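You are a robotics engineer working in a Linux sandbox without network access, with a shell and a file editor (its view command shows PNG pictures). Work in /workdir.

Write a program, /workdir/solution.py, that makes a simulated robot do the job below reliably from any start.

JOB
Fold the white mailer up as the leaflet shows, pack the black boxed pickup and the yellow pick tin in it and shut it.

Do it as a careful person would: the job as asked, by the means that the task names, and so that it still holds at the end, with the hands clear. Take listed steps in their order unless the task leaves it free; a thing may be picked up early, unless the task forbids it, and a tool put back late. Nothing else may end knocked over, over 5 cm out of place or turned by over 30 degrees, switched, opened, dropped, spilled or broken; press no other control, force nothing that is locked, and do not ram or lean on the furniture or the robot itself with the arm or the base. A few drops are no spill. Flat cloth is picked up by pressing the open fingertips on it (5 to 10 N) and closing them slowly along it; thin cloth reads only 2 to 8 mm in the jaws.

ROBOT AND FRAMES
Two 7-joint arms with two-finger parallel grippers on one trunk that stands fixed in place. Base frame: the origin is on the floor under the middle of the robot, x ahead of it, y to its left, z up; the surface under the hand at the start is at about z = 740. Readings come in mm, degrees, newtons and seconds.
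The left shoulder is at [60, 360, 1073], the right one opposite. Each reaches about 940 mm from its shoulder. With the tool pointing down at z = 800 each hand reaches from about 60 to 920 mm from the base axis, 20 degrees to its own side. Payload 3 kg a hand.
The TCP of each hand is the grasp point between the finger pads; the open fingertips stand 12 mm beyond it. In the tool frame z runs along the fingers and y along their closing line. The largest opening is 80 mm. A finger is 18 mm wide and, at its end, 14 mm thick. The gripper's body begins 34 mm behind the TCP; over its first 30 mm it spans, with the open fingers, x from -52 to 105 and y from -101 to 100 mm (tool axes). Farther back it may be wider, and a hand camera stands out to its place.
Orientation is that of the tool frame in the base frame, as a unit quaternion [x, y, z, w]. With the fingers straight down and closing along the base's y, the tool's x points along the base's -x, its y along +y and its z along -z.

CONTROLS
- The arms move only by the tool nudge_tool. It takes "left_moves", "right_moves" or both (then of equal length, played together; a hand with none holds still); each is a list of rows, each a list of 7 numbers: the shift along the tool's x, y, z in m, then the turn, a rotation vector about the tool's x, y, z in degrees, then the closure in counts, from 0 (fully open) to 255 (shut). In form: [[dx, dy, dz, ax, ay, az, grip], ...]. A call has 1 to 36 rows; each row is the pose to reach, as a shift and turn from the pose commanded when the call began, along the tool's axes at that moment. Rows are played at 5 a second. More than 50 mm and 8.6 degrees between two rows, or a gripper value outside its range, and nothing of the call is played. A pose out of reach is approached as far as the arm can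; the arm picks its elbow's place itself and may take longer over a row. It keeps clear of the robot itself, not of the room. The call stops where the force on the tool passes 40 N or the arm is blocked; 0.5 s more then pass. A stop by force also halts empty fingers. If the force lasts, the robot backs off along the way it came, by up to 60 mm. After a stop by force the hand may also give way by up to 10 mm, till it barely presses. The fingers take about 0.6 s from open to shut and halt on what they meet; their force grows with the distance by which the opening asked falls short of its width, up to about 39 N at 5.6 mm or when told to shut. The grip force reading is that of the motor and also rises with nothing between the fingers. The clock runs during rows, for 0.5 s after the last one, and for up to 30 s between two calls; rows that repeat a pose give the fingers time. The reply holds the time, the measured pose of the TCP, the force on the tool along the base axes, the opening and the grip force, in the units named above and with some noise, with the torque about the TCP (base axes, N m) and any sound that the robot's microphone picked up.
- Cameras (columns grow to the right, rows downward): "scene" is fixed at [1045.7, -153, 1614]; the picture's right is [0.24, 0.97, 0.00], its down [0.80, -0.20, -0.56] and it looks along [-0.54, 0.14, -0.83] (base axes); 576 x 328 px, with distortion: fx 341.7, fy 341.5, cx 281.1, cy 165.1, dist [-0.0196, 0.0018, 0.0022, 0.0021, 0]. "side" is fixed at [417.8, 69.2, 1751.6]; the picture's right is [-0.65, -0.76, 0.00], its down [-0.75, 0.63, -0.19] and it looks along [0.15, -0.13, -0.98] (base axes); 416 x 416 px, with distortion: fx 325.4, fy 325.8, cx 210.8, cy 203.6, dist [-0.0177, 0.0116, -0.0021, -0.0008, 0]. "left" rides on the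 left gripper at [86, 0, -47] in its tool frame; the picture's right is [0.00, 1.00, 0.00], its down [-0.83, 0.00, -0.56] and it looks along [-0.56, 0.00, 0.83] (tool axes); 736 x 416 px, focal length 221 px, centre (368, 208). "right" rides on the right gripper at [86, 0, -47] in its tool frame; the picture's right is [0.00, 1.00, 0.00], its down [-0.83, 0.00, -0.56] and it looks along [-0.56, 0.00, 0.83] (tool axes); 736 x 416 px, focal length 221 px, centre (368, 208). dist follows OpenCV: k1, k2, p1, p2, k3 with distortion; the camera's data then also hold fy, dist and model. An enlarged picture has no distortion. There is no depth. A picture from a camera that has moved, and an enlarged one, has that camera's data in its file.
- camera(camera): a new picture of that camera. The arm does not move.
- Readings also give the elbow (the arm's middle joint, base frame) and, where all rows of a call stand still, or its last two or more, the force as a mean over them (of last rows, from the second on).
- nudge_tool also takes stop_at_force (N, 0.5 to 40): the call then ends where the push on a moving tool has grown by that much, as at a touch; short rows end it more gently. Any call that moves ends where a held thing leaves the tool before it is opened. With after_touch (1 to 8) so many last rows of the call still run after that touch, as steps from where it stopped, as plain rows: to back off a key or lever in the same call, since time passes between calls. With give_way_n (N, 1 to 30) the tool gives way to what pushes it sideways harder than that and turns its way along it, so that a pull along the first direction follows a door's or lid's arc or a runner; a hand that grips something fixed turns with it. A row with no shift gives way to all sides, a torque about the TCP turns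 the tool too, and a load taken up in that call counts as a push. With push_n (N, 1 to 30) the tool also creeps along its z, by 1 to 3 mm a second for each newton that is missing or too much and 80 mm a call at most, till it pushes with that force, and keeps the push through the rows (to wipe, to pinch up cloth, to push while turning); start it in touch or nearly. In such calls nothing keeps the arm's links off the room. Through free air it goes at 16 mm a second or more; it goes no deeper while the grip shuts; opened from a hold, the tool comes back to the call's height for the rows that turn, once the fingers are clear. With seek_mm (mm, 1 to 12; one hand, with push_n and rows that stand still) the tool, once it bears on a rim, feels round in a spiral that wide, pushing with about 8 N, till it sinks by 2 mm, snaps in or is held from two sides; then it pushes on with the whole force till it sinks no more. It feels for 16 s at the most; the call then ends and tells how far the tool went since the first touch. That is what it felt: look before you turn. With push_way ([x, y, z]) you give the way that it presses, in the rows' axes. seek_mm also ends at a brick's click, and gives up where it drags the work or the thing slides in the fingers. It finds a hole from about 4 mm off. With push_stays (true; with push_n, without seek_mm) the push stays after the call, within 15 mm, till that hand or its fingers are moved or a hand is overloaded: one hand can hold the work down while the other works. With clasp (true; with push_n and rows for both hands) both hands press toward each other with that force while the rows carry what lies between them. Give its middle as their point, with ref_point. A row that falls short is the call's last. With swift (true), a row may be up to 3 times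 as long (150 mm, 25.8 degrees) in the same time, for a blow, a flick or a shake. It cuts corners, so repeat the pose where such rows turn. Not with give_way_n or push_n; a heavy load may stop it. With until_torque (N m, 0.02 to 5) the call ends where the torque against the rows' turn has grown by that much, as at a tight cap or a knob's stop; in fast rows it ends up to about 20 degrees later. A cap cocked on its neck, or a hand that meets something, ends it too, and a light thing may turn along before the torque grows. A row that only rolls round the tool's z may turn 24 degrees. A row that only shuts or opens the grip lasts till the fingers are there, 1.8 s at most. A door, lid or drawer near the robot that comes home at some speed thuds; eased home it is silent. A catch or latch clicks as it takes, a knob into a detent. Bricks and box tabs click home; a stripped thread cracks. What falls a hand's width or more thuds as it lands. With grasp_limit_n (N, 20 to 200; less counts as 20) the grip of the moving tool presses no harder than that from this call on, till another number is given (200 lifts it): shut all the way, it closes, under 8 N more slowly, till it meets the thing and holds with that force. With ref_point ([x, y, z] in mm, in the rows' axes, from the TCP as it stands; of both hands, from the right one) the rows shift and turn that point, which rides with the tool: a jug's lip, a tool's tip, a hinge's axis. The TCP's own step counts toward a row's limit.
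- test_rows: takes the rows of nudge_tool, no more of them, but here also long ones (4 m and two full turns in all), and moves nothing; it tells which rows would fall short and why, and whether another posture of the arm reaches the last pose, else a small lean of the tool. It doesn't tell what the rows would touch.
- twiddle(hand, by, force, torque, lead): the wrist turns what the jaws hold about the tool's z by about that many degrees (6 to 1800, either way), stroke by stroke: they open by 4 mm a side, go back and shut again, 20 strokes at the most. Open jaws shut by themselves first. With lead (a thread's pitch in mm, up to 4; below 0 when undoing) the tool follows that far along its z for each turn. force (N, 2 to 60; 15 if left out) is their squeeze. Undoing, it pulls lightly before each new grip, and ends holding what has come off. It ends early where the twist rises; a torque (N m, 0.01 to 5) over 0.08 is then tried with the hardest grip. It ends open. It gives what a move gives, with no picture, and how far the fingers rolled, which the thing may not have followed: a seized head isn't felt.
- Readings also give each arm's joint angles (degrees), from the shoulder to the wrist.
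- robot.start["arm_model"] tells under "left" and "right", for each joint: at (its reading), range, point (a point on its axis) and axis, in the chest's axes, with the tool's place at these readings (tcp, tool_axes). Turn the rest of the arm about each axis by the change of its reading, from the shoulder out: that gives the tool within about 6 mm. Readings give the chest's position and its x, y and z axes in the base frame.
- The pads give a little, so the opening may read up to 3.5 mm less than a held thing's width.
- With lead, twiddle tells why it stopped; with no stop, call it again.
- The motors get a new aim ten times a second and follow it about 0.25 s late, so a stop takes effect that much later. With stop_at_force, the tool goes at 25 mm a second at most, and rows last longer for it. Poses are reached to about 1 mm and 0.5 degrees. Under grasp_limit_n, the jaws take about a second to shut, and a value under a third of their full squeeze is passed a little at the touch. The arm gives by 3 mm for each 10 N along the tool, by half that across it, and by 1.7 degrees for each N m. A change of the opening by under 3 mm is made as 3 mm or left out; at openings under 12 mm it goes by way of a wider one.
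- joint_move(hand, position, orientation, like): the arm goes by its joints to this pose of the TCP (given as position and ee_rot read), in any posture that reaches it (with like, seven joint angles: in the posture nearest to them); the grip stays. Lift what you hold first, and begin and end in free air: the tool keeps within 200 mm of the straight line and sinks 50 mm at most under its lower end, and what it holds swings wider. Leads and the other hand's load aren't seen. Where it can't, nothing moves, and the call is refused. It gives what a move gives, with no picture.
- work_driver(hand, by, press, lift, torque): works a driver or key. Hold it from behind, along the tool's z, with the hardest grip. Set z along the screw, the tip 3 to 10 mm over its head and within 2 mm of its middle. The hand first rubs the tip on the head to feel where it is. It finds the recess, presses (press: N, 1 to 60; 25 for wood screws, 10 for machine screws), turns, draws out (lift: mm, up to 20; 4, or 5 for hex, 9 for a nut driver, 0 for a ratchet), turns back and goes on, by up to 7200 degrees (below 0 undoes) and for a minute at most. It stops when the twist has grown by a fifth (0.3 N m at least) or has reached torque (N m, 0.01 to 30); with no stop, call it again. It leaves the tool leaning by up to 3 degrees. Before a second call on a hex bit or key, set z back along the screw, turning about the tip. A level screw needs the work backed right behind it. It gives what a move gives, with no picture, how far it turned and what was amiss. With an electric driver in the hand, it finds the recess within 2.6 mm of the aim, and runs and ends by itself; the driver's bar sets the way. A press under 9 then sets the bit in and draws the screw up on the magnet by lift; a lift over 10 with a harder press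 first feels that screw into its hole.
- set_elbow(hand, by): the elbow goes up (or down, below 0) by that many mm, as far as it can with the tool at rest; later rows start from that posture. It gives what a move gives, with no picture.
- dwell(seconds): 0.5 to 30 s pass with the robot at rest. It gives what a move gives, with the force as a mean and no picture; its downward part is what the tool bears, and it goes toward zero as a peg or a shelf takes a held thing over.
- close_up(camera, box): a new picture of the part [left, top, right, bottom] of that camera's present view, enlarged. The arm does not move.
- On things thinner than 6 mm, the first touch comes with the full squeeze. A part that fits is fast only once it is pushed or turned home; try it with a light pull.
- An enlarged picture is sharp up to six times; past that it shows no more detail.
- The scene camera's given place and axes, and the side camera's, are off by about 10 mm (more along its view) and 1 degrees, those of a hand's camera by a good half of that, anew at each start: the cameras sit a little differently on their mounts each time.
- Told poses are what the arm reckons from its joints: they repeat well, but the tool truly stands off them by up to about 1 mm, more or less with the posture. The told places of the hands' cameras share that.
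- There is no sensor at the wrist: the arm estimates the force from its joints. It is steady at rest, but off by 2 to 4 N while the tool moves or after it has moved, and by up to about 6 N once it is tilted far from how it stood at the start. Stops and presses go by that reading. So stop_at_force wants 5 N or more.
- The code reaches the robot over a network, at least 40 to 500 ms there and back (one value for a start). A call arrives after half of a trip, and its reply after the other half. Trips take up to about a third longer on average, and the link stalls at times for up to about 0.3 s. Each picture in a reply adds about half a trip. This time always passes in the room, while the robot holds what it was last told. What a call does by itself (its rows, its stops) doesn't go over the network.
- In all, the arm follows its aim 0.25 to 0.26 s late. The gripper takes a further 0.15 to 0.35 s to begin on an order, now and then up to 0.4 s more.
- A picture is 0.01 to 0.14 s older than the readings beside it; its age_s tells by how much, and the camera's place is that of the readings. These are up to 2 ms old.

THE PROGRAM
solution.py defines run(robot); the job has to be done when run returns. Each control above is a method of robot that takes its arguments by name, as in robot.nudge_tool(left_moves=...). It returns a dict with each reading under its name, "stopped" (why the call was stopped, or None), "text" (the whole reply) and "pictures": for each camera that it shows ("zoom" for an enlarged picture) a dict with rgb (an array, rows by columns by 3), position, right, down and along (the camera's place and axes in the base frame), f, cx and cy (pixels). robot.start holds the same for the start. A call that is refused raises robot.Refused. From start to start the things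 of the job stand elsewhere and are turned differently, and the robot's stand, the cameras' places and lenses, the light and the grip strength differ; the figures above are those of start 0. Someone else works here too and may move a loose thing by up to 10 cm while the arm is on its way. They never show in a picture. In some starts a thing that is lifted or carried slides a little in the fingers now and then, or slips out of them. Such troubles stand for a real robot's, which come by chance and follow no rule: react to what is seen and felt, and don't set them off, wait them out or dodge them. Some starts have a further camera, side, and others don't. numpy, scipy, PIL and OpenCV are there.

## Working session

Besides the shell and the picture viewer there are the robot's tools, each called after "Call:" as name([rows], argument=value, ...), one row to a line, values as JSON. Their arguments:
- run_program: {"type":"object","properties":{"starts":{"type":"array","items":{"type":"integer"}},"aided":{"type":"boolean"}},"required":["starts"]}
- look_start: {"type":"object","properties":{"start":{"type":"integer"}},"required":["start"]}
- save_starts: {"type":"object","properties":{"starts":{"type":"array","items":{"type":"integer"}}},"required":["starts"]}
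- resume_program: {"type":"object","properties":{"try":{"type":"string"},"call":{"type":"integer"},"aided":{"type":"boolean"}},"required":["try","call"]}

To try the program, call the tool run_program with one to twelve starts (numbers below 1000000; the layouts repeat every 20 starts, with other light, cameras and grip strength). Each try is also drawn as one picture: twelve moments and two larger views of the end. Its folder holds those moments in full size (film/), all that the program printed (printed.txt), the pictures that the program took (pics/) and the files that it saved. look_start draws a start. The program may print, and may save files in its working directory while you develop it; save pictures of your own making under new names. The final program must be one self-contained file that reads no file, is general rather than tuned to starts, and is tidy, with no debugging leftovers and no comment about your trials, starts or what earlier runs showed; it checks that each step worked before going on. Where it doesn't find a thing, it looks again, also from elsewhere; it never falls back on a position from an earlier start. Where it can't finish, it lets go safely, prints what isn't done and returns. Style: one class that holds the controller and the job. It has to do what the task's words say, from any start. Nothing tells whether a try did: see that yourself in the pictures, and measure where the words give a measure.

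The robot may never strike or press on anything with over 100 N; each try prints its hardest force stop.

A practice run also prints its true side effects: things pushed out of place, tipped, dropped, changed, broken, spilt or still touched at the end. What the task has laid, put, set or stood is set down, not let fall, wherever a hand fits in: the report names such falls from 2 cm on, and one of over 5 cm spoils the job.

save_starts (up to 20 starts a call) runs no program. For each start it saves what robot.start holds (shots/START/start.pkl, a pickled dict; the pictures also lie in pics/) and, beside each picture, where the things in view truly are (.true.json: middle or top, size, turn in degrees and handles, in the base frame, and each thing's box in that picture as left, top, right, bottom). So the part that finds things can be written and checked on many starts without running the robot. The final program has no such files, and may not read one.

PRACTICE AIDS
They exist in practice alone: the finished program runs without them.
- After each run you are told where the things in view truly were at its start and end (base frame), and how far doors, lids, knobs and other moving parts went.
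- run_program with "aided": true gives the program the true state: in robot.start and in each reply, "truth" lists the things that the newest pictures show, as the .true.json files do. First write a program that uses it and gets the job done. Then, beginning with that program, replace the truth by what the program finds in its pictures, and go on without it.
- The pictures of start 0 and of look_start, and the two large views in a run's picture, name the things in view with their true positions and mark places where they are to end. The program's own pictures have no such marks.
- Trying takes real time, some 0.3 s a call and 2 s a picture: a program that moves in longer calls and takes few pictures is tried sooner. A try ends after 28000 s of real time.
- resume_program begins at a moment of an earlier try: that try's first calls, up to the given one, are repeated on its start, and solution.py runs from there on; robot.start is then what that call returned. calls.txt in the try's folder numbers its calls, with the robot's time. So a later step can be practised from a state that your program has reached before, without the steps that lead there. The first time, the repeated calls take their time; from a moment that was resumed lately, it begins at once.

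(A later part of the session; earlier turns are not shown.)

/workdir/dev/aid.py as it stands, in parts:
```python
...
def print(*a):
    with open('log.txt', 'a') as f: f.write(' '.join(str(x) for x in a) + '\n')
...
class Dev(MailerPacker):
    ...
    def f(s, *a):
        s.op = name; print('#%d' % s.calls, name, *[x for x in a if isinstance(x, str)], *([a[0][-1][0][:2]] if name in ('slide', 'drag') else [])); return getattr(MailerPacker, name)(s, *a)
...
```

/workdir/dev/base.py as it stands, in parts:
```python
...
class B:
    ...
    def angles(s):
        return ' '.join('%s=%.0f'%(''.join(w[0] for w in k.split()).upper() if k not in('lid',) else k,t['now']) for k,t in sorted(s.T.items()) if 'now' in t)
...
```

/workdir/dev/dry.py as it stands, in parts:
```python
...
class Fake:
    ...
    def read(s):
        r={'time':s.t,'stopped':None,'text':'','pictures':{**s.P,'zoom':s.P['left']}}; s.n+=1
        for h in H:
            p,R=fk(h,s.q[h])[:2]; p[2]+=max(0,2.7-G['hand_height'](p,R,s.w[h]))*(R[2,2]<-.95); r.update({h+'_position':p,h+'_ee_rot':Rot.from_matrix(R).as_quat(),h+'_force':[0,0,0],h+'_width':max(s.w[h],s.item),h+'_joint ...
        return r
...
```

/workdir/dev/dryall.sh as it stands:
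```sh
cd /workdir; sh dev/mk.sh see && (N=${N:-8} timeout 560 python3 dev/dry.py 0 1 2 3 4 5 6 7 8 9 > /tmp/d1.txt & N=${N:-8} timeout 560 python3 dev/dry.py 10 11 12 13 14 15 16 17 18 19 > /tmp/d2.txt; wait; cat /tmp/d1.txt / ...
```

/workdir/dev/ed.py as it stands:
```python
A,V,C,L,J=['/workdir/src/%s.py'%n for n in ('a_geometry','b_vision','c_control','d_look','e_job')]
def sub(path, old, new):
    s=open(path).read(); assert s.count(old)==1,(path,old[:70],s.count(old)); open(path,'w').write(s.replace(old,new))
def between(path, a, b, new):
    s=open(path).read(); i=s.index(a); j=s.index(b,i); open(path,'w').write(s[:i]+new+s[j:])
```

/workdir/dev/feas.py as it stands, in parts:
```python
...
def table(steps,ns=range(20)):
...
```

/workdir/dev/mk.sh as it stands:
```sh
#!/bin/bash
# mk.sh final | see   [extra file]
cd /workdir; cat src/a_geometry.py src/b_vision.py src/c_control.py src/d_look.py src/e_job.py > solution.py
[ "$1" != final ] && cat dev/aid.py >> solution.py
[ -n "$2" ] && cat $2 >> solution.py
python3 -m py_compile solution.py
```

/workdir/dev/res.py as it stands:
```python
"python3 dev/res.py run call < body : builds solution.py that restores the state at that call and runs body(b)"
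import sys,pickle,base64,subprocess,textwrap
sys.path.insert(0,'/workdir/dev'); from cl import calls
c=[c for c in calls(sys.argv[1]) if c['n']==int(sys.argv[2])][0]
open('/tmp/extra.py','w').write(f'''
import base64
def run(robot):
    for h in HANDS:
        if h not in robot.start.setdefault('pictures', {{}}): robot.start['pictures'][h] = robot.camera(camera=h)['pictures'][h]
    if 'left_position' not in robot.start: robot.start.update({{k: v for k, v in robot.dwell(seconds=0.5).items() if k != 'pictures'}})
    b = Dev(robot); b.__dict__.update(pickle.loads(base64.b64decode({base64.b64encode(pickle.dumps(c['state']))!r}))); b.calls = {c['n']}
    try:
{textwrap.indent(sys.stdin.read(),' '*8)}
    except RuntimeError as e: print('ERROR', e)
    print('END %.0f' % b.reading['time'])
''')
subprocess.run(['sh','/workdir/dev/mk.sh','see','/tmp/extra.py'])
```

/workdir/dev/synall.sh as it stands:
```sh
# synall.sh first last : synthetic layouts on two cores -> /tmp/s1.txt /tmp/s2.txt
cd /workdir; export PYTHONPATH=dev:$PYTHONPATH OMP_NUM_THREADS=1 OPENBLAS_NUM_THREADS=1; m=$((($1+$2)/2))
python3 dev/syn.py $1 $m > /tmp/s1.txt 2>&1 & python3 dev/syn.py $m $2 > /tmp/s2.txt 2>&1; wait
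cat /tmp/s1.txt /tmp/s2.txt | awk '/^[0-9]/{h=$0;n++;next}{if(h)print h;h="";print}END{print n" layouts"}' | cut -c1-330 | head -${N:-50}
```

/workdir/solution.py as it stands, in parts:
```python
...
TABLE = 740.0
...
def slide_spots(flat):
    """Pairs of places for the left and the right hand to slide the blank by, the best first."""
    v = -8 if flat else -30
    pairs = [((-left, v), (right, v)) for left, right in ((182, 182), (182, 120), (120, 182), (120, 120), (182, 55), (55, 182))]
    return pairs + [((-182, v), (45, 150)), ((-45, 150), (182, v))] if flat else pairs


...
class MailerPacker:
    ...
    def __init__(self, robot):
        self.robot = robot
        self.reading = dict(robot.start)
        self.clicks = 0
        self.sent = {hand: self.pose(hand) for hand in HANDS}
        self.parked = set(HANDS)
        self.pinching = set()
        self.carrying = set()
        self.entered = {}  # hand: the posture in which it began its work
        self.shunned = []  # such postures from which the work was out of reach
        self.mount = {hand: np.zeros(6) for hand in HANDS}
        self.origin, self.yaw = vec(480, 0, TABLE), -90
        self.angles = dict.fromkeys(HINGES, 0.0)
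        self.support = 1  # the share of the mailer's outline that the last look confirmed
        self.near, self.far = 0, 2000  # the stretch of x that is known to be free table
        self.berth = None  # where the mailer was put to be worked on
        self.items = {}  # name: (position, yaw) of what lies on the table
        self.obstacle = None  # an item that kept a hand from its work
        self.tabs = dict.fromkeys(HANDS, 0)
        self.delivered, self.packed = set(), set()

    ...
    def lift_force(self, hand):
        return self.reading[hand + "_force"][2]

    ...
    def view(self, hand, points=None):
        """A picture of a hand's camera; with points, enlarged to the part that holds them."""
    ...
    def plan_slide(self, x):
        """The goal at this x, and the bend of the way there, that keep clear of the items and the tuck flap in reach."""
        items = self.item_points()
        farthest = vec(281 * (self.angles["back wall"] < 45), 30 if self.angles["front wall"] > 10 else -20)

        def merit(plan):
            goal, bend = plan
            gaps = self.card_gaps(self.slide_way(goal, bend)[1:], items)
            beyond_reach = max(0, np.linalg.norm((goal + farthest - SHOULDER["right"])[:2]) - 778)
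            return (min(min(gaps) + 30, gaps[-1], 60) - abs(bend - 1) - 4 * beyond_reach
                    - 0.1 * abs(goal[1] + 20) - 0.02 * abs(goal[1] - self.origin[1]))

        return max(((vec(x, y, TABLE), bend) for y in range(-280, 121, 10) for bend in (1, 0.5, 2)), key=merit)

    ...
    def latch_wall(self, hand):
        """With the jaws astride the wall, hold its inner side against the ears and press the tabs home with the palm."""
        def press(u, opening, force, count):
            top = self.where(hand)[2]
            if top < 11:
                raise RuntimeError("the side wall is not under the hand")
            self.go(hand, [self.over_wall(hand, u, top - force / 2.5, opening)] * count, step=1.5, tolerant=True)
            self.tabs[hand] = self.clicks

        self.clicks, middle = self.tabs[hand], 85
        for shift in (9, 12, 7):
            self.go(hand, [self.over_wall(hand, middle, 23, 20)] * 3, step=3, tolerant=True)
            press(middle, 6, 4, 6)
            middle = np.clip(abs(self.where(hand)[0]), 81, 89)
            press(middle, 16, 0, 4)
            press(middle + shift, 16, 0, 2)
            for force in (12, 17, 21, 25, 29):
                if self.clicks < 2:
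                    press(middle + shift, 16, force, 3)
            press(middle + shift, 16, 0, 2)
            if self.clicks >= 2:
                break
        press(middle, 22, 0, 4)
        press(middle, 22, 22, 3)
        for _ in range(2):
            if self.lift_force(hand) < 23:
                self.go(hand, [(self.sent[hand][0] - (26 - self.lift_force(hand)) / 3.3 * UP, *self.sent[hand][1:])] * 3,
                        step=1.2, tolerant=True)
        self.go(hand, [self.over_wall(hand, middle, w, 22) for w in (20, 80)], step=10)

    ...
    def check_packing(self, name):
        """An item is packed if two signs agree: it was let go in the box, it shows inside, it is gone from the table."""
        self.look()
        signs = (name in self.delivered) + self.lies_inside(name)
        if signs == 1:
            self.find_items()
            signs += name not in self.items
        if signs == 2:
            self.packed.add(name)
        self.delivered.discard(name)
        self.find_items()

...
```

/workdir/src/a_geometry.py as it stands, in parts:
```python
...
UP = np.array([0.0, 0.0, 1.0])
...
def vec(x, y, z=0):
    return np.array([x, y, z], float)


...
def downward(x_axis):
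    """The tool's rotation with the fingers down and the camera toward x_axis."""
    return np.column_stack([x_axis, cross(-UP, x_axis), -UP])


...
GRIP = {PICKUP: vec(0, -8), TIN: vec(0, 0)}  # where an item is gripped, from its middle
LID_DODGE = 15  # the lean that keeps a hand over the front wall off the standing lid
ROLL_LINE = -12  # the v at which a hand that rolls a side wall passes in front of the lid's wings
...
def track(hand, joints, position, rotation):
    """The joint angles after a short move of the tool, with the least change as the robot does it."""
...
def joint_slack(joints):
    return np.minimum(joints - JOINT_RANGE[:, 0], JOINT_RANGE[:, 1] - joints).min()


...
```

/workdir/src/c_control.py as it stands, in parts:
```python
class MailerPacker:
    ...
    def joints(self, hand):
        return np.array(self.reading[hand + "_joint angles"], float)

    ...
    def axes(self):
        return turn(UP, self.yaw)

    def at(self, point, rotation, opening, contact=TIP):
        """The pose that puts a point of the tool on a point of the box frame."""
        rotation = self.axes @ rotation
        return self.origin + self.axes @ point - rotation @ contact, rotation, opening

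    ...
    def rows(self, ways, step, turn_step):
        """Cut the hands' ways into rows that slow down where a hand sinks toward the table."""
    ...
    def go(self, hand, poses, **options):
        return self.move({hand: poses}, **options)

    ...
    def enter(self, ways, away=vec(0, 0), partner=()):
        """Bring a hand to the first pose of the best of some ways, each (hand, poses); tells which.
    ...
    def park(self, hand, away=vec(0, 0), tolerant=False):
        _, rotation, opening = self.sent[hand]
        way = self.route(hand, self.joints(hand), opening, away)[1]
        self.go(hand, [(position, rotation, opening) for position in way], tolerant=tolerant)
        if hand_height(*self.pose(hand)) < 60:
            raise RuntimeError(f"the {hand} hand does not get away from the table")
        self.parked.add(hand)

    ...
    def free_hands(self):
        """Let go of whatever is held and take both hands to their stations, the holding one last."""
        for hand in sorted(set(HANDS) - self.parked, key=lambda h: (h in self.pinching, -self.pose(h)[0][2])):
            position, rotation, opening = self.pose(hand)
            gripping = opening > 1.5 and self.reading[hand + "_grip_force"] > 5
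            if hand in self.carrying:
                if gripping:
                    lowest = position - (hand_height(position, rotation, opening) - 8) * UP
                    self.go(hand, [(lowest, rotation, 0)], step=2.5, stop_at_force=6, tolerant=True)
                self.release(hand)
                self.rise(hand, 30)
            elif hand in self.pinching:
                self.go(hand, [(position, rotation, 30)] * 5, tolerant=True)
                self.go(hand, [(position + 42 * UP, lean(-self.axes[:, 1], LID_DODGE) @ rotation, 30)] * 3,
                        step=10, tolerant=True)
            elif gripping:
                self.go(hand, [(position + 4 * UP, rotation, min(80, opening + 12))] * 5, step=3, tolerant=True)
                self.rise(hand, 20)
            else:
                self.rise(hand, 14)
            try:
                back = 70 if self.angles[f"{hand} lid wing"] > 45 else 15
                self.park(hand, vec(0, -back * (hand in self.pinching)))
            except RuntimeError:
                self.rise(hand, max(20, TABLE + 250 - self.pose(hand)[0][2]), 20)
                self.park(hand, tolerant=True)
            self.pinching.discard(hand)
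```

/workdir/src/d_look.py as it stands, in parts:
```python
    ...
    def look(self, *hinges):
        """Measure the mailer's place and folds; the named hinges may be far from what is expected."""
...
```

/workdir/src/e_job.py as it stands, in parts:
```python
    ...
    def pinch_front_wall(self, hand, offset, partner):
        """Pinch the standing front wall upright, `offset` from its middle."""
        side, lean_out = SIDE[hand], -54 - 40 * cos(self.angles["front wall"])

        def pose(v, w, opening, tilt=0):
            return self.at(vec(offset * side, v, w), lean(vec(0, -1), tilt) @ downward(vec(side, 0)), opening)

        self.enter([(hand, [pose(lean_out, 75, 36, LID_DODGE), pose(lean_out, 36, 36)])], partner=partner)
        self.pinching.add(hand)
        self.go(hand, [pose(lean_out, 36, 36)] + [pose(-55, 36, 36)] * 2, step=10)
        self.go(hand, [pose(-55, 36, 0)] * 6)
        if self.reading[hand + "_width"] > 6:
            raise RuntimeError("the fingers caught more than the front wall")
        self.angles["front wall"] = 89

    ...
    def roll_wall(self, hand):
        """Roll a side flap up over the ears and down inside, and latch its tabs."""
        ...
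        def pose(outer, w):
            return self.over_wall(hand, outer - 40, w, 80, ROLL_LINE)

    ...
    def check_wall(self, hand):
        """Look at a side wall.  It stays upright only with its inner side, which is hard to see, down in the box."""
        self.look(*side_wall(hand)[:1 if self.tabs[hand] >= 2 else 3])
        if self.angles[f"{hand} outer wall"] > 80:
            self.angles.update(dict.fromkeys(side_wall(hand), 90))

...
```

```bash
cd /workdir && export PYTHONPATH=dev:$PYTHONPATH && cat dev/dry.py | tail -30; cat > /tmp/x.py <<'E'

_cr = Dev.check_rows
def cr(s, rows, pressing):
    _cr(s, rows, pressing)
    for h in rows:
        q = s.joints(h); q0 = q; worst = (99,)
        for p in rows[h]:
            q = track(h, q, *p[:2])
            if joint_slack(q) < worst[0]: worst = (joint_slack(q), q, (p[0] - s.origin) @ s.axes)
        if worst[0] < 3:
            import traceback; print('  JOINT', h, s.origin[:2], q0, worst, [f.name for f in traceback.extract_stack()[-7:-3]])
Dev.check_rows = cr
E
sh dev/mk.sh see /tmp/x.py; FAR=40 N=30 python3 dev/dry.py 14
```

```text
class Fake:
    class Refused(Exception): pass
    def __init__(s,n):
        d=pickle.load(open(f'shots/{n}/start.pkl','rb')); s.q={h:np.array(d[h+'_joint angles']) for h in H}; s.w={h:80 for h in H}; s.g={h:0 for h in H}; s.t=0; s.n=0; s.P=d['pictures']; s.item=0
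        s.cmd={h:fk(h,s.q[h])[:2] for h in H}
        s.start={**s.read(),'pictures':s.P,'truth':[t for f in glob.glob(f'shots/{n}/pics/*.true.json') for t in json.load(open(f))['things']]}
    def read(s):
        r={'time':s.t,'stopped':None,'text':'','pictures':{**s.P,'zoom':s.P['left']}}; s.n+=1
        for h in H:
            p,R=fk(h,s.q[h])[:2]; p[2]+=max(0,2.7-G['hand_height'](p,R,s.w[h]))*(R[2,2]<-.95); r.update({h+'_position':p,h+'_ee_rot':Rot.from_matrix(R).as_quat(),h+'_force':[0,0,0],h+'_width':max(s.w[h],s.item),h+'_joint angles':s.q[h],h+'_grip_force':s.g[h]})
        return r
    def nudge_tool(s,**kw):
        if 'grasp_limit_n' in kw: s.item=0 if kw['grasp_limit_n']>100 else [s.w[h]-27 for h in H if h+'_moves' in kw][0]; s.g=dict.fromkeys(H,0)
        for h in H:
            p0,R0=s.cmd[h]; w0=s.w[h]
            for r in kw.get(h+'_moves',[]):
                s.cmd[h]=(p0+R0@np.array(r[:3])*1000,R0@Rot.from_rotvec(r[3:6],degrees=True).as_matrix()); s.q[h]=track(h,s.q[h],*s.cmd[h]); s.w[h]=80*(1-r[6]/255); s.t+=.2
            s.g[h]=10*(3<w0-s.w[h]<5)
            if np.linalg.norm(fk(h,s.q[h])[0]-s.cmd[h][0])>3: G['print']('  UNREACHED',h)
        s.t+=.7; return s.read()
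    def joint_move(s,hand,position,orientation,like):
        s.cmd[hand]=(np.array(position),Rot.from_quat(orientation).as_matrix()); s.q[hand]=track(hand,np.array(like),*s.cmd[hand]); s.t+=3; return s.read()
    def dwell(s,seconds): s.t+=seconds; return s.read()
    def camera(s,**k): return s.read()
    close_up=camera
for n in map(int,sys.argv[1:] or range(20)):
    out=[]; G['print']=lambda *a:out.append(' '.join(str(x) for x in a)); f=Fake(n); t=time.process_time()
    G['run'](f)
    if 'ALL' not in os.environ: out=[x.strip() for x in out if x[0]!='#' and x[:3]!='END' or 'slide' in x]
    print(n,'t=%.0f calls=%d cpu=%.0f'%(f.t,f.n,time.process_time()-t),*['\n   '+x[:130] for x in out[:int(os.environ.get('N',10))]],flush=True)
14 t=1280 calls=526 cpu=34 
   #12 slide [ 373.9 -190. ] 
   #129 slide [ 465. -200.] 
   ROUTE right 7 [ 43.6 -38.4  30.7] 
   TIGHT fold_ear right fore 200 joint -4 leaflet 107 item 51 
   JOINT right [ 465. -200.] [ -11.6   37.3   -7.6   92.7 -164.9  -36.7   61.9] (np.float64(-3.73217176972814), array([ -11.6,   37.3 
   ROUTE right 15 [ 68.  -52.   78.4] 
   TIGHT fold_ear right fore 200 joint -4 leaflet 107 item 57 
   JOINT right [ 465. -200.] [  46.5   14.9  -37.6  143.4 -147.5  -11.6   69.8] (np.float64(-3.695263809309367), array([ -11.9,   37. 
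   ROUTE right 9 [ 68.  -52.   78.4] 
   TIGHT roll_wall right fore 200 joint 2 leaflet 131 item 132 
   JOINT right [ 465. -200.] [ 70.6   7.6 -58.5 169.4 -21.3  -8.7 -55.4] (np.float64(1.953723872273173), array([ 82.3,   7.3, -68.7, 
```

```bash
cd /workdir && export PYTHONPATH=dev:$PYTHONPATH && python3 - <<'E'
from ed import *
between(J,"        def pose(v, w, opening, tilt=0):","        self.go(hand, [pose(-55, 36, 0)] * 6)",'''        def pose(v, w, opening=72):
            return self.at(vec(offset * side, v, w), downward(vec(side, 0)), opening)

        way = [pose(lean_out - LID_DODGE, 75), pose(lean_out - LID_DODGE, 48), pose(-55, 36)]
        self.enter([(hand, way)], partner=partner)
        self.pinching.add(hand)
        self.go(hand, way[1:] + [pose(-55, 36, 36)] * 2, step=10)
''')
sub(A,"LID_DODGE = 15  # the lean that keeps a hand over the front wall off the standing lid","LID_DODGE = 26  # a hand comes to the front wall and leaves it this far forward, to pass the standing lid")
between(C,"                self.go(hand, [(position, rotation, 30)] * 5, tolerant=True)","            elif gripping:",'''                forward = position - LID_DODGE * self.axes[:, 1]
                self.go(hand, [(position, rotation, 72)] * 5, tolerant=True)
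                self.go(hand, [(forward + height * UP, rotation, 72) for height in (12, 45, 45)], step=10, tolerant=True)
''')
sub(C,'''                back = 70 if self.angles[f"{hand} lid wing"] > 45 else 15
                self.park(hand, vec(0, -back * (hand in self.pinching)))
''','''                self.park(hand, vec(0, -45 * (hand in self.pinching and self.angles[f"{hand} lid wing"] > 45)))
''')
E
FAR=40 sh dev/dryall.sh 2>&1 | tail -70
```

```text
0 cpu=17
1 cpu=19
2 cpu=17
3 cpu=24
4 cpu=29
5 cpu=20
6 cpu=19
7 cpu=19
8 cpu=19
9 cpu=18
10 cpu=25 |ROUTE right 7 [ 64.3 -38.4 30.6]
11 cpu=19
12 cpu=27
13 cpu=20
14 cpu=27 |ROUTE right 7 [ 43.6 -38.4 30.7]
15 cpu=20
16 cpu=25 |ROUTE right 7 [ 55. -38.5 30.3]
17 cpu=19
18 cpu=24 |TIGHT slide left fore 156 joint 3 leaflet 200 item 44 |TIGHT slide left fore 125 joint 3 leaflet 61 item 53
19 cpu=26
```

```bash
cd /workdir && export PYTHONPATH=dev:$PYTHONPATH && python3 dev/res.py 108_start105 429 <<'E'
b.look(); b.roll_wall('right'); b.free_hands(); b.check_wall('right')
E
```

```text
(no output)
```

Call:
resume_program(try="108_start105", call=428, aided=true)

```text
start 105: the program ran to its end; ended at 1277 s after 42 calls; force stops 0; side effects: none; picture: runs/120_start105/film.png
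truly, at the start (base frame, mm): white mailer middle [566.0, 23.0, 741.0], turned -38.0 degrees; black boxed pickup middle [580.0, 334.0, 749.0], turned 82.0 degrees; white mailer inside top [568.0, 26.0, 743.0], turned -38.0 degrees; yellow pick tin middle [566.0, -330.0, 748.0], turned -74.0 degrees; white mailer left back ear middle [530.0, 155.0, 741.0], turned to 0.0 degrees (shut 90.0, open 0.0); white mailer left lid wing middle [590.0, 214.0, 741.0], turned to 0.0 degrees (shut 90.0, open 0.0); white mailer left inner wall middle [421.0, 136.0, 741.0], turned to 0.0 degrees (shut 90.0, open 0.0); white mailer left wall top middle [447.0, 116.0, 741.0], turned to 0.0 degrees (shut 90.0, open 0.0); white mailer left outer wall middle [472.0, 96.0, 741.0], turned to -0.0 degrees (shut 90.0, open 0.0); white mailer right front ear middle [601.0, -109.0, 741.0], turned to -0.0 degrees (shut 90.0, open 0.0); white mailer back wall middle [617.0, 89.0, 741.0], turned to -0.0 degrees (shut 90.0, open 0.0); white mailer lid middle [667.0, 154.0, 741.0], turned to -0.0 degrees (shut 90.0, open 0.0); white mailer right inner wall middle [710.0, -90.0, 741.0], turned to 0.0 degrees (shut 90.0, open 0.0); white mailer tuck flap middle [715.0, 215.0, 741.0], turned to -0.0 degrees (shut 90.0, open 0.0); white mailer right wall top middle [685.0, -70.0, 741.0], turned to 0.0 degrees (shut 90.0, open 0.0); white mailer left front ear middle [429.0, 25.0, 741.0], turned to -0.0 degrees (shut 90.0, open 0.0)
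truly, at the end (base frame, mm): white mailer middle [467.0, -38.0, 741.0], turned -87.0 degrees; black boxed pickup middle [580.0, 334.0, 749.0], turned 82.0 degrees; white mailer inside top [471.0, -38.0, 743.0], turned -87.0 degrees; yellow pick tin middle [566.0, -330.0, 748.0], turned -74.0 degrees; white mailer right lid wing middle [519.0, -134.0, 853.0], turned to 0.0 degrees (shut 90.0, open 0.0); white mailer left lid wing middle [511.0, 63.0, 853.0], turned to 0.3 degrees (shut 90.0, open 0.0); white mailer tuck flap middle [497.0, -36.0, 928.0], turned to 19.7 degrees (shut 90.0, open 0.0); white mailer right wall top middle [471.0, -123.0, 801.0], turned to 87.8 degrees (shut 90.0, open 0.0); white mailer left wall top middle [463.0, 47.0, 801.0], turned to 87.9 degrees (shut 90.0, open 0.0); white mailer lid middle [515.0, -36.0, 853.0], turned to 7.8 degrees (shut 90.0, open 0.0); white mailer right outer wall middle [471.0, -126.0, 771.0], turned to 89.5 degrees (shut 90.0, open 0.0); white mailer left outer wall middle [463.0, 51.0, 771.0], turned to 89.5 degrees (shut 90.0, open 0.0); white mailer right back ear middle [501.0, -121.0, 770.0], turned to 89.5 degrees (shut 90.0, open 0.0); white mailer right inner wall middle [470.0, -119.0, 772.0], turned to 91.5 degrees (shut 90.0, open 0.0); white mailer left front ear middle [433.0, 46.0, 770.0], turned to 89.5 degrees (shut 90.0, open 0.0); white mailer left inner wall middle [463.0, 44.0, 772.0], turned to 91.4 degrees (shut 90.0, open 0.0)
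truly, parts that move: white mailer left back ear turns from 90 (shut) to 0 (open) degrees: 0 at the start, 0 to 89.5 on the way, 89.5 at the end; white mailer left lid wing turns from 90 (shut) to 0 (open) degrees: 0 at the start, 0 to 0.3 on the way, 0.3 at the end; white mailer left inner wall turns from 90 (shut) to 0 (open) degrees: 0 at the start, 0 to 91.4 on the way, 91.4 at the end; white mailer left wall top turns from 90 (shut) to 0 (open) degrees: 0 at the start, 0 to 88 on the way, 87.9 at the end; white mailer left outer wall turns from 90 (shut) to 0 (open) degrees: -0 at the start, -0 to 89.5 on the way, 89.5 at the end; white mailer right front ear turns from 90 (shut) to 0 (open) degrees: -0 at the start, -0 to 90.3 on the way, 89.5 at the end; white mailer back wall turns from 90 (shut) to 0 (open) degrees: -0 at the start, -0 to 89.2 on the way, 89.2 at the end; white mailer lid turns from 90 (shut) to 0 (open) degrees: -0 at the start, -0 to 7.9 on the way, 7.8 at the end
```

```bash
cd /workdir && export PYTHONPATH=dev:$PYTHONPATH && R=$(ls runs | tail -1); echo $R; cat runs/$R/log.txt; python3 dev/cl.py $R 433 438 left FW BW lid;  python3 dev/cl.py $R 444 448 right ROW RWT RIW;  python3 dev/cl.py $R 458 464 left FW BW lid
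```

```text
120_start105
  >1 467,-37,-87 FW=90 BW=87 lid=9 TF=21 LFE=89 LBE=80 LOW=89 LWT=90 LIW=89 RFE=91 RBE=85 RIW=12 q0.91 ERR [27.8 -1.9] 3.1 LBE:89!
#432 roll_wall right
  heard: click, click
    latch w10/F3/z22/55 w17/F1/z22/50 w18/F0/z21/55 w18/F8/z19/59 w17/F15/z18/75 w17/F23/z17/81** w18/F1/z17/81** w22/F1/z18/79** w22/F22/z16/89** w22/F26/z16/89**
  >2 465,-38,-88 BW=90 ROW=90 RWT=90 RIW=88 q0.94 RBE:90!
END 1275
433 joint  p [-292.8  164.   108.1] F [-1.7  0.2 -1.8] w21.6 g0.0 lid=7.7 
434 nudge l p [-67.8 -79.5  74.8] F [-1.7 -0.  -1.4] w71.6 g0.0 FW=90.0 BW=87.9 lid=7.7 
435 nudge l p [-67.8 -55.5  35.7] F [-0.8 -0.1 -0.2] w35.5 g0.3 FW=90.0 BW=87.9 lid=7.7 
436 nudge l p [-67.9 -55.4  35.7] F [-1.  -0.1 -0.1] w2.9 g26.3 FW=90.1 BW=88.0 lid=7.9 
437 nudge l p [-67.9 -55.4  35.7] F [-4.  -2.  11.3] w2.9 g26.7 FW=90.1 BW=88.0 lid=7.9 
438 joint  p [-67.6 -55.   35.7] F [-3.5 -1.6  8.8] w2.9 g26.4 FW=90.4 BW=88.0 lid=7.9 
444 nudge r p [ 88.6 -12.   52.1] F [1.5 0.6 3.6] w79.7 g0.1 ROW=90.0 RWT=10.9 RIW=103.5 
445 nudge r p [ 88.8 -12.1  52.2] F [1.7 0.4 3.7] w79.7 g0.5 ROW=89.8 RWT=10.9 RIW=103.6 
446 nudge r p [83.2 -2.5 24.9] F [-2.3 -0.2  6. ] w32.5 g1.5 ROW=90.5 RWT=22.0 RIW=136.2 
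447 nudge r p [82.7 -3.7 23. ] F [-4.1 -0.5  1.1] w21.6 g3.1 ROW=90.6 RWT=29.9 RIW=133.0 
448 nudge r p [86.1 -2.4 21.8] F [ 4.  -0.9  3.1] w9.7 g12.9 ROW=90.5 RWT=54.8 RIW=123.0 
458 nudge r p [-66.5 -54.1  35.3] F [0.8 0.3 9.2] w2.9 g26.5 FW=89.9 
459 nudge r p [-67.  -53.9  35.1] F [0.1 1.1 8.9] w2.9 g25.8 FW=90.0 BW=89.2 lid=7.8 
460 nudge l p [-67.  -53.4  30.5] F [-1.5  1.1  0.1] w72.2 g0.1 FW=90.1 BW=89.2 lid=7.8 
461 nudge l p [-67.  -79.6  74.6] F [-0.8  0.9 -1.1] w72.2 g0.1 FW=90.1 BW=89.2 lid=7.8 
462 nudge l p [-294.3  163.2  102.8] F [-1.6  1.4 -0.2] w72.2 g0.0 
463 joint  p [-202.7  -26.3  306.3] F [-0.8  0.3  0. ] w72.2 g0.1 lid=7.8 
464 dwell  p [-203.2  -25.6  305.8] F [-1.   0.1  0.2] w72.2 g0.1 lid=7.8 
```

```bash
cd /workdir && cat src/b_vision.py && cat dev/mk.sh && sh dev/mk.sh final && awk 'length>120{print FILENAME": "FNR": "length}' src/*.py; python3 -m pyflakes solution.py 2>&1 | head
```

```text
# ---------------------------------------------------------------- pictures

CAMERA_AXES = np.array([[0, 1, 0], [-0.827, 0, -0.562], [-0.562, 0, 0.827]])
OUTLINES = [np.array([vec(u, v, CARD / 2) for u, v in panel[3]]) for panel in PANELS.values()]
PANEL_MAP = np.full((600, 600), 255, np.uint8)  # the flat mailer at 1 mm a cell, with its middle at 300
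for number, corners in enumerate(OUTLINES):
    cv2.fillPoly(PANEL_MAP, [np.round(corners[:, :2] + 300).astype(np.int32)], number)


def project(view, points):
    rays = (points - view["position"]) @ view["axes"].T
    return view["centre"] - 0.5 + view["f"] * rays[..., :2] / np.maximum(rays[..., 2:], 1)


def rays_through(view, pixels):
    return (pixels + 0.5 - view["centre"]) / view["f"] @ view["axes"][:2] + view["axes"][2]


def sample(image, pixels, outside=0.0):
    """An image's values at a table of pixels."""
    return cv2.remap(image, pixels.astype(np.float32), None, cv2.INTER_LINEAR, borderValue=outside)


def make_view(picture, hand, tool_axes, near, far):
    """A hand camera's data, and maps from 0 to 1 of what its picture shows.

    The fingers count as 0.5, and so does what is pale outside the free table from x = near to far.
    """
    view = {"hand": hand, "tool": tool_axes, "position": np.array(picture["position"], float), "f": picture["f"],
            "axes": np.array([picture[key] for key in ("right", "down", "along")], float),
            "centre": np.array([picture["cx"], picture["cy"]])}
    rgb = cv2.GaussianBlur(picture["rgb"].astype(np.float32), (0, 0), 0.7) + 4
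    red, green, blue = cv2.split(rgb)
    rays = rays_through(view, np.dstack(np.indices(red.shape)[::-1]))
    x = view["position"][0] + (view["position"][2] - TABLE) * rays[..., 0] / np.maximum(-rays[..., 2], 0.01)
    clear, hue = rays @ tool_axes @ vec(1, 0, 1.33) > 0, np.log(blue / red)
    wooden = clear & (hue > -1.25) & (hue < -0.72)
    wood = np.median(rgb[wooden], 0) if wooden.any() else vec(160, 108, 63)
    tint, light = (hue - np.log(wood[2] / wood[0])) / 0.4, red / wood[0]
    pale = np.clip(tint, 0, 1)
    yellow = np.clip(np.log(green / blue * wood[2] / wood[1]) / 0.4, 0, 1) * (green / wood[1] > 0.9 * light)
    dark = np.maximum(np.clip((0.45 - light) / 0.15, 0, 1), pale * np.clip((0.85 - light) / 0.2, 0, 1))
    label = np.clip((tint - 0.9) / 0.2, 0, 1) * cv2.dilate(dark, np.ones((13, 13)))
    card = np.minimum(pale * np.clip((light - 0.2) / 0.15, 0, 1), np.where((near < x) & (x < far - 10), 1, 0.5))
    maps = {"clear": np.ones_like(red), "light": light, "shade": -np.log(light) / 2, "card": card,
            TIN: yellow * (light > 0.3),
            PICKUP: cv2.morphologyEx(np.maximum(dark, label), cv2.MORPH_CLOSE, np.ones((5, 5)))}
    view.update({name: np.where(clear, image, 0.5).astype(np.float32) for name, image in maps.items()})
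    white = green + blue - red * np.float32((wood[1] + wood[2]) / wood[0])
    view["slope"] = np.dstack(np.gradient(white)[::-1]) * (4 / cv2.GaussianBlur(red, (0, 0), 4))[..., None]
    return view


def remount(view, error):
    """A view corrected for its camera's shift and turn on the mount."""
    tool = view["tool"]
    return {**view, "position": view["position"] + tool @ error[:3], "axes": view["axes"] @ turn(tool @ error[3:], 1).T}


def grid(centre, radius, step):
    line = np.arange(-(radius // step), radius // step + 1) * step
    return centre + np.array([vec(x, y) for x in line for y in line if np.hypot(x, y) <= radius])


def best_place(views, key, on, off, places, yaws):
    """(contrast, position, yaw) where a map is highest at the dots `on` and lowest at the dots `off`."""
    def mean(dots):
        return np.mean([sample(view[key], project(view, places[:, None] + dots), 0.5).mean(1) for view in views], 0)

    options = []
    for yaw in yaws:
        contrast = mean(on @ turn(UP, yaw).T) - mean(off @ turn(UP, yaw).T)
        options.append((contrast.max(), places[contrast.argmax()], yaw))
    return max(options, key=lambda option: option[0])


def silhouette(view, frames):
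    """The pixels that the mailer covers."""
    mask = np.zeros(view["card"].shape, np.uint8)
    for outline, rotation, shift in zip(OUTLINES, *frames):
        cv2.fillPoly(mask, [np.round(16 * project(view, outline @ rotation.T + shift)).astype(np.int32)], 1, shift=4)
    return mask > 0


def first_hits(view, frames, pixels):
    """The panel that each pixel shows and its depth, which is infinite beside the mailer."""
    start = np.einsum("pji,pj->pi", frames[0], view["position"] - frames[1])[:, None]
    ways = rays_through(view, pixels) @ frames[0]
    depth = (CARD * (start[..., 2] > CARD / 2) - start[..., 2]) / (ways[..., 2] + 1e-9)
    cells = np.clip(start[..., :2] + depth[..., None] * ways[..., :2] + 300.5, 0, 599).astype(int)
    depth[(PANEL_MAP[cells[..., 1], cells[..., 0]] != np.arange(len(PANELS))[:, None]) | (depth < 0)] = np.inf
    return depth.argmin(0), depth.min(0)


def edge_marks(view, frames, reach):
    """The card's edges that a view should show, and how much the picture looks like an edge across each.

    Gives their points on the flat mailer, their panels, pixels and outward normals, whether
    they are on the mailer's outline, and the likeness at whole pixels from -reach to reach.
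    """
    faces = frames[0][RIM_PANEL, :, 2]
    facing = np.sign(np.sum(faces * (view["position"] - place(frames, RIM, RIM_PANEL)), 1))
    points = RIM + facing[:, None] * UP * CARD / 2
    pixels, ahead = (project(view, place(frames, p, RIM_PANEL)) for p in (points, points + np.cross(UP, RIM_NORMAL)))
    along = unit(ahead - pixels + 1e-9)
    normals = along[:, ::-1] * [-1, 1] * facing[:, None]
    (own, depth), (other, beyond) = (first_hits(view, frames, pixels + shift * normals) for shift in (-2.5, 2.5))
    outline = np.isinf(beyond)
    behind = view["position"] + np.minimum(beyond, 1e4)[:, None] * rays_through(view, pixels + 2.5 * normals)
    step = np.abs(np.sum(faces * (behind - place(frames, points, RIM_PANEL)), 1)) > 8
    ridge = np.abs(np.sum(faces * frames[0][other, :, 2], 1)) < 0.7
    seen = ((own == RIM_PANEL) & np.isfinite(depth) & (outline | step | ridge)
            & (sample(view["clear"], pixels[None])[0] == 1))
    marks = [values[seen] for values in (points, RIM_PANEL, pixels, normals, outline)]
    if not seen.any():
        return *marks, np.zeros((0, 2 * reach + 1))
    across = pixels[seen, None] + np.arange(-reach, reach + 1)[:, None] * normals[seen, None]
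    slope = np.mean([sample(view["slope"], across + shift * along[seen, None]) for shift in (-2, 0, 2)], 0)
    fall = -np.sum(slope * normals[seen, None], 2)
    on_pale = ~outline[seen, None] | (sample(view["card"], across[:, -1:] + 2 * normals[seen, None]) > 0.25)
    return *marks, np.maximum(fall, -0.6 * fall * on_pale)


def mailer_scene(views, state):
    """The views and panel frames for a state: x, y, yaw, the hinges' angles and both cameras' mount errors."""
    mounts = dict(zip(HANDS, state[-12:].reshape(2, 6)))
    frames = stacked_frames(dict(zip(HINGES, state[3:])), vec(*state[:2], TABLE), turn(UP, state[2]))
    return [remount(view, mounts[view["hand"]]) for view in views], frames


def likeness(views, state):
    """How well a state explains the pictures, by the card's area and by its edges."""
    views, frames = mailer_scene(views, state)
    return sum((view["card"][silhouette(view, frames)] - 0.5).sum() * (340 / view["f"]) ** 2
               + 25 * (np.minimum(edge_marks(view, frames, 2)[-1].max(1) / 0.3, 1) - 0.45).sum() for view in views)


def scan_hinges(views, state, indices):
    """The state with these of its angles changed, by any amount, to suit the pictures."""
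    def best(candidates):
        return max(candidates, key=lambda c: likeness(views, c) - 1.5 * np.abs(c - state).sum())

    chosen = np.isin(np.arange(len(state)), indices)
    found = best([np.where(chosen, share * state, state) for share in np.arange(0, 1.15, 0.1)])
    for changes in (np.arange(-120, 121, 5), np.arange(-12, 13, 3)):
        for index in indices:
            low = -3 if "top" in HINGES[index - 3] else -25
            found = best([found + change * (np.arange(len(state)) == index) for change in changes
                          if change == 0 or low < found[index] + change < 125])
    return found


def fit_edges(views, state, spread, reaches):
    """Move a state, as far as its spread allows, until the model's edges lie on the pictures' edges."""
    free, prior = np.flatnonzero(spread), state
    for reach in reaches:
        seen, frames = mailer_scene(views, state)
        marks = [edge_marks(view, frames, reach) for view in seen]
        outline, profiles = (np.concatenate([mark[i] for mark in marks]) for i in (4, 5))
        offsets = np.arange(-reach, reach + 1)
        peaks = np.argmax(profiles * np.exp(-(offsets / reach) ** 2), 1)
        around = profiles ** 2 * (np.abs(offsets - offsets[peaks, None]) <= 1)
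        misses = around @ offsets / (around.sum(1) + 1e-9)
        trust = np.clip(np.sqrt(around.max(1)) / 0.3, 0, 1) ** 2 * np.where(outline, 0.4, 0.12)

        def shifts(change):
            seen, frames = mailer_scene(views, state + change)
            return np.concatenate([np.sum((project(view, place(frames, points, panels)) - pixels) * normals, 1)
                                   for view, (points, panels, pixels, normals, *_) in zip(seen, marks)])

        jacobian = np.column_stack([shifts(0.1 * change) / 0.1 for change in np.eye(len(state))[free]])
        step = np.zeros(len(free))
        for scale in np.geomspace(reach, max(0.8, reach / 6), 6):
            weights = trust / (1 + ((jacobian @ step - misses) / scale) ** 2) * min(1, 1.5 / scale) ** 2
            step = np.linalg.solve(jacobian.T * weights @ jacobian + np.diag(spread[free] ** -2.0),
                                   jacobian.T * weights @ misses + (prior - state)[free] / spread[free] ** 2)
        state = state + step @ np.eye(len(state))[free]
    return state


def search_mailer(views, state, radius, step, twists):
    """The state shifted and turned to where the mailer, folded as it is, best suits the pictures' colours."""
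    views, frames = mailer_scene(views, state)
    ring = RIM + 14 * RIM_NORMAL
    free = np.all([np.isinf(first_hits(view, frames, project(view, place(frames, ring, RIM_PANEL)))[1])
                   for view in views], 0)
    frames = mailer_scene([], np.r_[0, 0, 0, state[3:]])[1]
    on, off = place(frames, INNER, INNER_PANEL)[::5], place(frames, ring, RIM_PANEL)[free][::2]
    _, origin, yaw = best_place(views, "card", on, off, grid(vec(*state[:2]), radius, step), state[2] + twists)
    return np.r_[origin[:2], yaw, state[3:]]


def fit_mailer(views, state, hinges=(), calibrate=False):
    """The state that fits the pictures; the named hinges may be far from where it has them."""
    heights = place(mailer_scene([], state)[1], RIM, RIM_PANEL)[:, 2] - TABLE
    raised = [heights[RIM_PANEL == i].max() > 8 and "top" not in name for i, name in enumerate(HINGES, 1)]
    named = np.array([name in hinges for name in HINGES])
    spread = np.r_[20, 20, 8, np.where(named, 12, 6 * np.array(raised)),
                   calibrate * np.tile([4, 4, 6, 0.6, 0.6, 0.6], 2)]
    if not hinges:
        return fit_edges(views, state, spread, (16, 10, 6, 3, 3))
    state = fit_edges(views, state, spread * (np.arange(len(state)) < 3), (12, 6))
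    return fit_edges(views, scan_hinges(views, state, 3 + np.flatnonzero(named)), spread, (8, 5, 3, 3))


def outline_support(views, state):
    """The share of the mailer's outline that the worst of the views confirms."""
    views, frames = mailer_scene(views, state)
    marks = [edge_marks(view, frames, 2)[-2:] for view in views]
    return min(np.sum(profiles[outline].max(1) > 0.15) / max(outline.sum(), 30) for outline, profiles in marks)


def sharp_places(views, frames, places):
    """Which of some rows of places beside the mailer are in view, and which lie on a sharp edge across x in every view."""
    seen, smooth = [], []
    for view in views:
        covered = cv2.dilate(silhouette(view, frames).astype(np.uint8), np.ones((11, 11)))
        ends = [project(view, places + vec(shift, 0)) for shift in (-6, 6)]
        light, card = ([sample(view[key], pixels) for pixels in ends] for key in ("light", "card"))
        seen.append(np.all([sample(view["clear"] - covered, pixels) == 1 for pixels in ends], 0))
        smooth.append(seen[-1] & (np.abs(light[0] - light[1]) < 0.1 * (light[0] + light[1]))
                      & (np.abs(card[0] - card[1]) < 0.4))
    return np.any(seen, 0), np.any(seen, 0) & ~np.any(smooth, 0)


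def spot_item(view, name, places):
    """(contrast, position, yaw) of what looks most like an item, by its colour."""
    outline, top = item_outline(name), ITEM_SIZE[name][2] * UP
    on, off = np.vstack([0.8 * outline[::2], 0.5 * outline[::3]]) + top, outline + 14 * unit(outline) + top / 2
    return best_place([view], name, on, off, places, range(0, 180, 15) if name == PICKUP else [0])


def trace_item(view, name, position, yaw):
    """(position, yaw) of an item from its outline, near a rough place.  The pickup is darker than any shadow."""
    length, width, height = ITEM_SIZE[name]
    points = np.vstack([item_outline(name), item_outline(name) + height * UP])
    pixels = project(view, points @ turn(UP, yaw).T + position).astype(np.float32)
    hull = cv2.convexHull(pixels)
    rim = points[[cv2.pointPolygonTest(hull, pixel, True) < 0.3 for pixel in pixels.tolist()]]
    on, off = (np.vstack([rim * (1 + sense * margin * vec(2 / length, 2 / width)) for margin in (1, 3, 5)])
               for sense in (-1, 1))
    key, yaws = ("shade", yaw + np.arange(-21, 22, 1.5)) if name == PICKUP else (name, [0])
    return best_place([view], key, on, off, grid(position, 32, 1), yaws)[1:]


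#!/bin/bash
# mk.sh final | see   [extra file]
cd /workdir; cat src/a_geometry.py src/b_vision.py src/c_control.py src/d_look.py src/e_job.py > solution.py
[ "$1" != final ] && cat dev/aid.py >> solution.py
[ -n "$2" ] && cat $2 >> solution.py
python3 -m py_compile solution.py
src/a_geometry.py: 316: 128
src/b_vision.py: 214: 123
src/c_control.py: 327: 121
src/e_job.py: 52: 121
src/e_job.py: 396: 121
src/e_job.py: 421: 121
src/e_job.py: 546: 121
python3.13: No module named pyflakes
```

```bash
cd /workdir && export PYTHONPATH=dev:$PYTHONPATH && for x in a_geometry:316 b_vision:214 c_control:327 e_job:52 e_job:396 e_job:421 e_job:546; do sed -n "${x#*:}p" src/${x%:*}.py; done; python3 - <<'E'
from ed import *
sub(A,'''    pairs = [((-left, v), (right, v)) for left, right in ((182, 182), (182, 120), (120, 182), (120, 120), (182, 55), (55, 182))]
''','''    offsets = (182, 182), (182, 120), (120, 182), (120, 120), (182, 55), (55, 182)
    pairs = [((-left, v), (right, v)) for left, right in offsets]
''')
sub(V,"Which of some rows of places beside the mailer are in view, and which lie on a sharp edge across x in every view.","Which of some rows of places beside the mailer are seen, and which lie on a sharp edge across x in all views.")
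sub(C,'''                self.go(hand, [(forward + height * UP, rotation, 72) for height in (12, 45, 45)], step=10, tolerant=True)
''','''                self.go(hand, [(forward + w * UP, rotation, 72) for w in (12, 45, 45)], step=10, tolerant=True)
''')
sub(J,"The goal at this x, and the bend of the way there, that keep clear of the items and the tuck flap in reach.","The goal at this x, and the bend of the way there, that avoid the items and keep the tuck flap in reach.")
sub(J,"With the jaws astride the wall, hold its inner side against the ears and press the tabs home with the palm.","With the jaws astride the wall, hold its inner side to the ears and press the tabs home with the palm.")
sub(J,'''                self.go(hand, [(self.sent[hand][0] - (26 - self.lift_force(hand)) / 3.3 * UP, *self.sent[hand][1:])] * 3,
                        step=1.2, tolerant=True)
''','''                deeper = self.sent[hand][0] - (26 - self.lift_force(hand)) / 3.3 * UP
                self.go(hand, [(deeper, *self.sent[hand][1:])] * 3, step=1.2, tolerant=True)
''')
sub(J,"An item is packed if two signs agree: it was let go in the box, it shows inside, it is gone from the table.","An item is packed if two signs agree: it was let go in the box, it shows inside, it has left the table.")
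sub(C,"self.origin, self.yaw = vec(480, 0, TABLE), -90\n","self.origin, self.yaw = vec(480, 0, TABLE), -90  # the box frame; at first only the middle of the search\n")
E
sh dev/mk.sh final; awk 'length>120{print FILENAME": "FNR": "length}' src/*.py; python3 - <<'E'
import ast,re
s=open('solution.py').read(); t=ast.parse(s)
names=[n.name for n in ast.walk(t) if isinstance(n,ast.FunctionDef)]+[x.id for n in t.body if isinstance(n,ast.Assign) for x in ast.walk(n.targets[0]) if isinstance(x,ast.Name)]
print([n for n in set(names) if len(re.findall(r'\b'+n+r'\b',s))<2], len(s.splitlines()))
for f in [n for n in ast.walk(t) if isinstance(n,ast.FunctionDef)]:
    st={x.id for x in ast.walk(f) if isinstance(x,ast.Name) and isinstance(x.ctx,ast.Store)}|{a.arg for a in f.args.args}; ld={x.id for x in ast.walk(f) if isinstance(x,ast.Name) and isinstance(x.ctx,ast.Load)}
    if st-ld-{'_','self'}: print(f.name, st-ld-{'_','self'})
E
sh dev/synall.sh 0 24 2>&1 | tail -30
```

```text
    pairs = [((-left, v), (right, v)) for left, right in ((182, 182), (182, 120), (120, 182), (120, 120), (182, 55), (55, 182))]
    """Which of some rows of places beside the mailer are in view, and which lie on a sharp edge across x in every view."""
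                self.go(hand, [(forward + height * UP, rotation, 72) for height in (12, 45, 45)], step=10, tolerant=True)
        """The goal at this x, and the bend of the way there, that keep clear of the items and the tuck flap in reach."""
        """With the jaws astride the wall, hold its inner side against the ears and press the tabs home with the palm."""
                self.go(hand, [(self.sent[hand][0] - (26 - self.lift_force(hand)) / 3.3 * UP, *self.sent[hand][1:])] * 3,
        """An item is packed if two signs agree: it was let go in the box, it shows inside, it is gone from the table."""
['__init__'] 1833
Traceback (most recent call last):
  File "/workdir/dev/syn.py", line 52, in <module>
    for seed in range(int(sys.argv[1]),int(sys.argv[2])): play(seed)
                                                          ~~~~^^^^^^
  File "/workdir/dev/syn.py", line 22, in play
    G['Dev'].survey=survey
    ~^^^^^^^
KeyError: 'Dev'
Traceback (most recent call last):
  File "/workdir/dev/syn.py", line 52, in <module>
    for seed in range(int(sys.argv[1]),int(sys.argv[2])): play(seed)
                                                          ~~~~^^^^^^
  File "/workdir/dev/syn.py", line 22, in play
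    G['Dev'].survey=survey
    ~^^^^^^^
KeyError: 'Dev'
 layouts
```

```bash
cd /workdir && export PYTHONPATH=dev:$PYTHONPATH && sh dev/mk.sh see && cp -r src dev/src_121 && sh dev/synall.sh 0 24 2>&1 | tail -30; sh dev/mk.sh see
```

```text
3 near 181 far 594 m 315,13,-97 P 386,300 T 391,-224 calls 631 
     [curl left inner wall] Interrupted: no arm gets there [aside pickup] 525,289 [curl right inner wall] Interrupted: no arm gets there [aside pick tin] 525,-218
7 near 331 far 785 m 455,89,-88 P 551,318 T 505,-236 calls 562 
     [aside pick tin] 565,-270
12 near 231 far 688 m 361,-190,-107 P 406,151 T 453,-465 calls 527 
     [slide [ 465. -170.]] ROUTE right 7 [ 44.6 -38.4  30.7]
19 near 281 far 736 m 406,-79,-73 P 483,168 T 577,-468 calls 525 
     [slide [ 413.9 -150. ]] right joint -16
24 layouts
```

```bash
cd /workdir && export PYTHONPATH=dev:$PYTHONPATH && cat > /tmp/x.py <<'E'

_cr = Dev.check_rows
def cr(s, rows, pressing):
    _cr(s, rows, pressing)
    for h in rows:
        q = s.joints(h); q0 = q; worst = (99,)
        for p in rows[h]:
            q = track(h, q, *p[:2])
            if joint_slack(q) < worst[0]: worst = (round(joint_slack(q)), q, p[0])
        if worst[0] < 0:
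            import traceback; builtins.print('  JOINT', h, s.origin[:2], q0, worst, [f.name for f in traceback.extract_stack()[-7:-3]])
Dev.check_rows = cr
_rt = Dev.route
def rt(s, hand, joints, opening, away, reversible=False):
    r = _rt(s, hand, joints, opening, away, reversible)
    if s.op == 'slide' and r[0] > 1: builtins.print('  route', hand, reversible, round(r[0]), joints, r[2])
    return r
Dev.route = rt
E
sh dev/mk.sh see /tmp/x.py; python3 dev/syn.py 19 20; cat dev/src_108/[a-e]_*.py dev/aid.py /tmp/x.py > solution.py; echo OLD; python3 dev/syn.py 19 20; sh dev/mk.sh see
```

```text
  JOINT right [ 413.9 -150. ] [-37.6  23.2  20.4 151.9 -99.3  -6.3  80.6] (-16, array([   5.9,   38.4,  -32.6,  103.4, -132.3,  -48.5,  125.8]), array([ 570. , -450. ,  871.4])) ['achieve', '<lambda>', 'free_hands', 'park']
19 near 281 far 736 m 406,-79,-73 P 483,168 T 577,-468 calls 525 
     [slide [ 413.9 -150. ]] right joint -16
OLD
  JOINT right [ 413.9 -150. ] [-37.6  23.2  20.4 151.9 -99.3  -6.3  80.6] (-16, array([   5.9,   38.4,  -32.6,  103.4, -132.3,  -48.5,  125.8]), array([ 570. , -450. ,  871.4])) ['achieve', '<lambda>', 'free_hands', 'park']
19 near 281 far 736 m 406,-79,-73 P 483,168 T 577,-468 calls 526 
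     [slide [ 413.9 -150. ]] right joint -16
```

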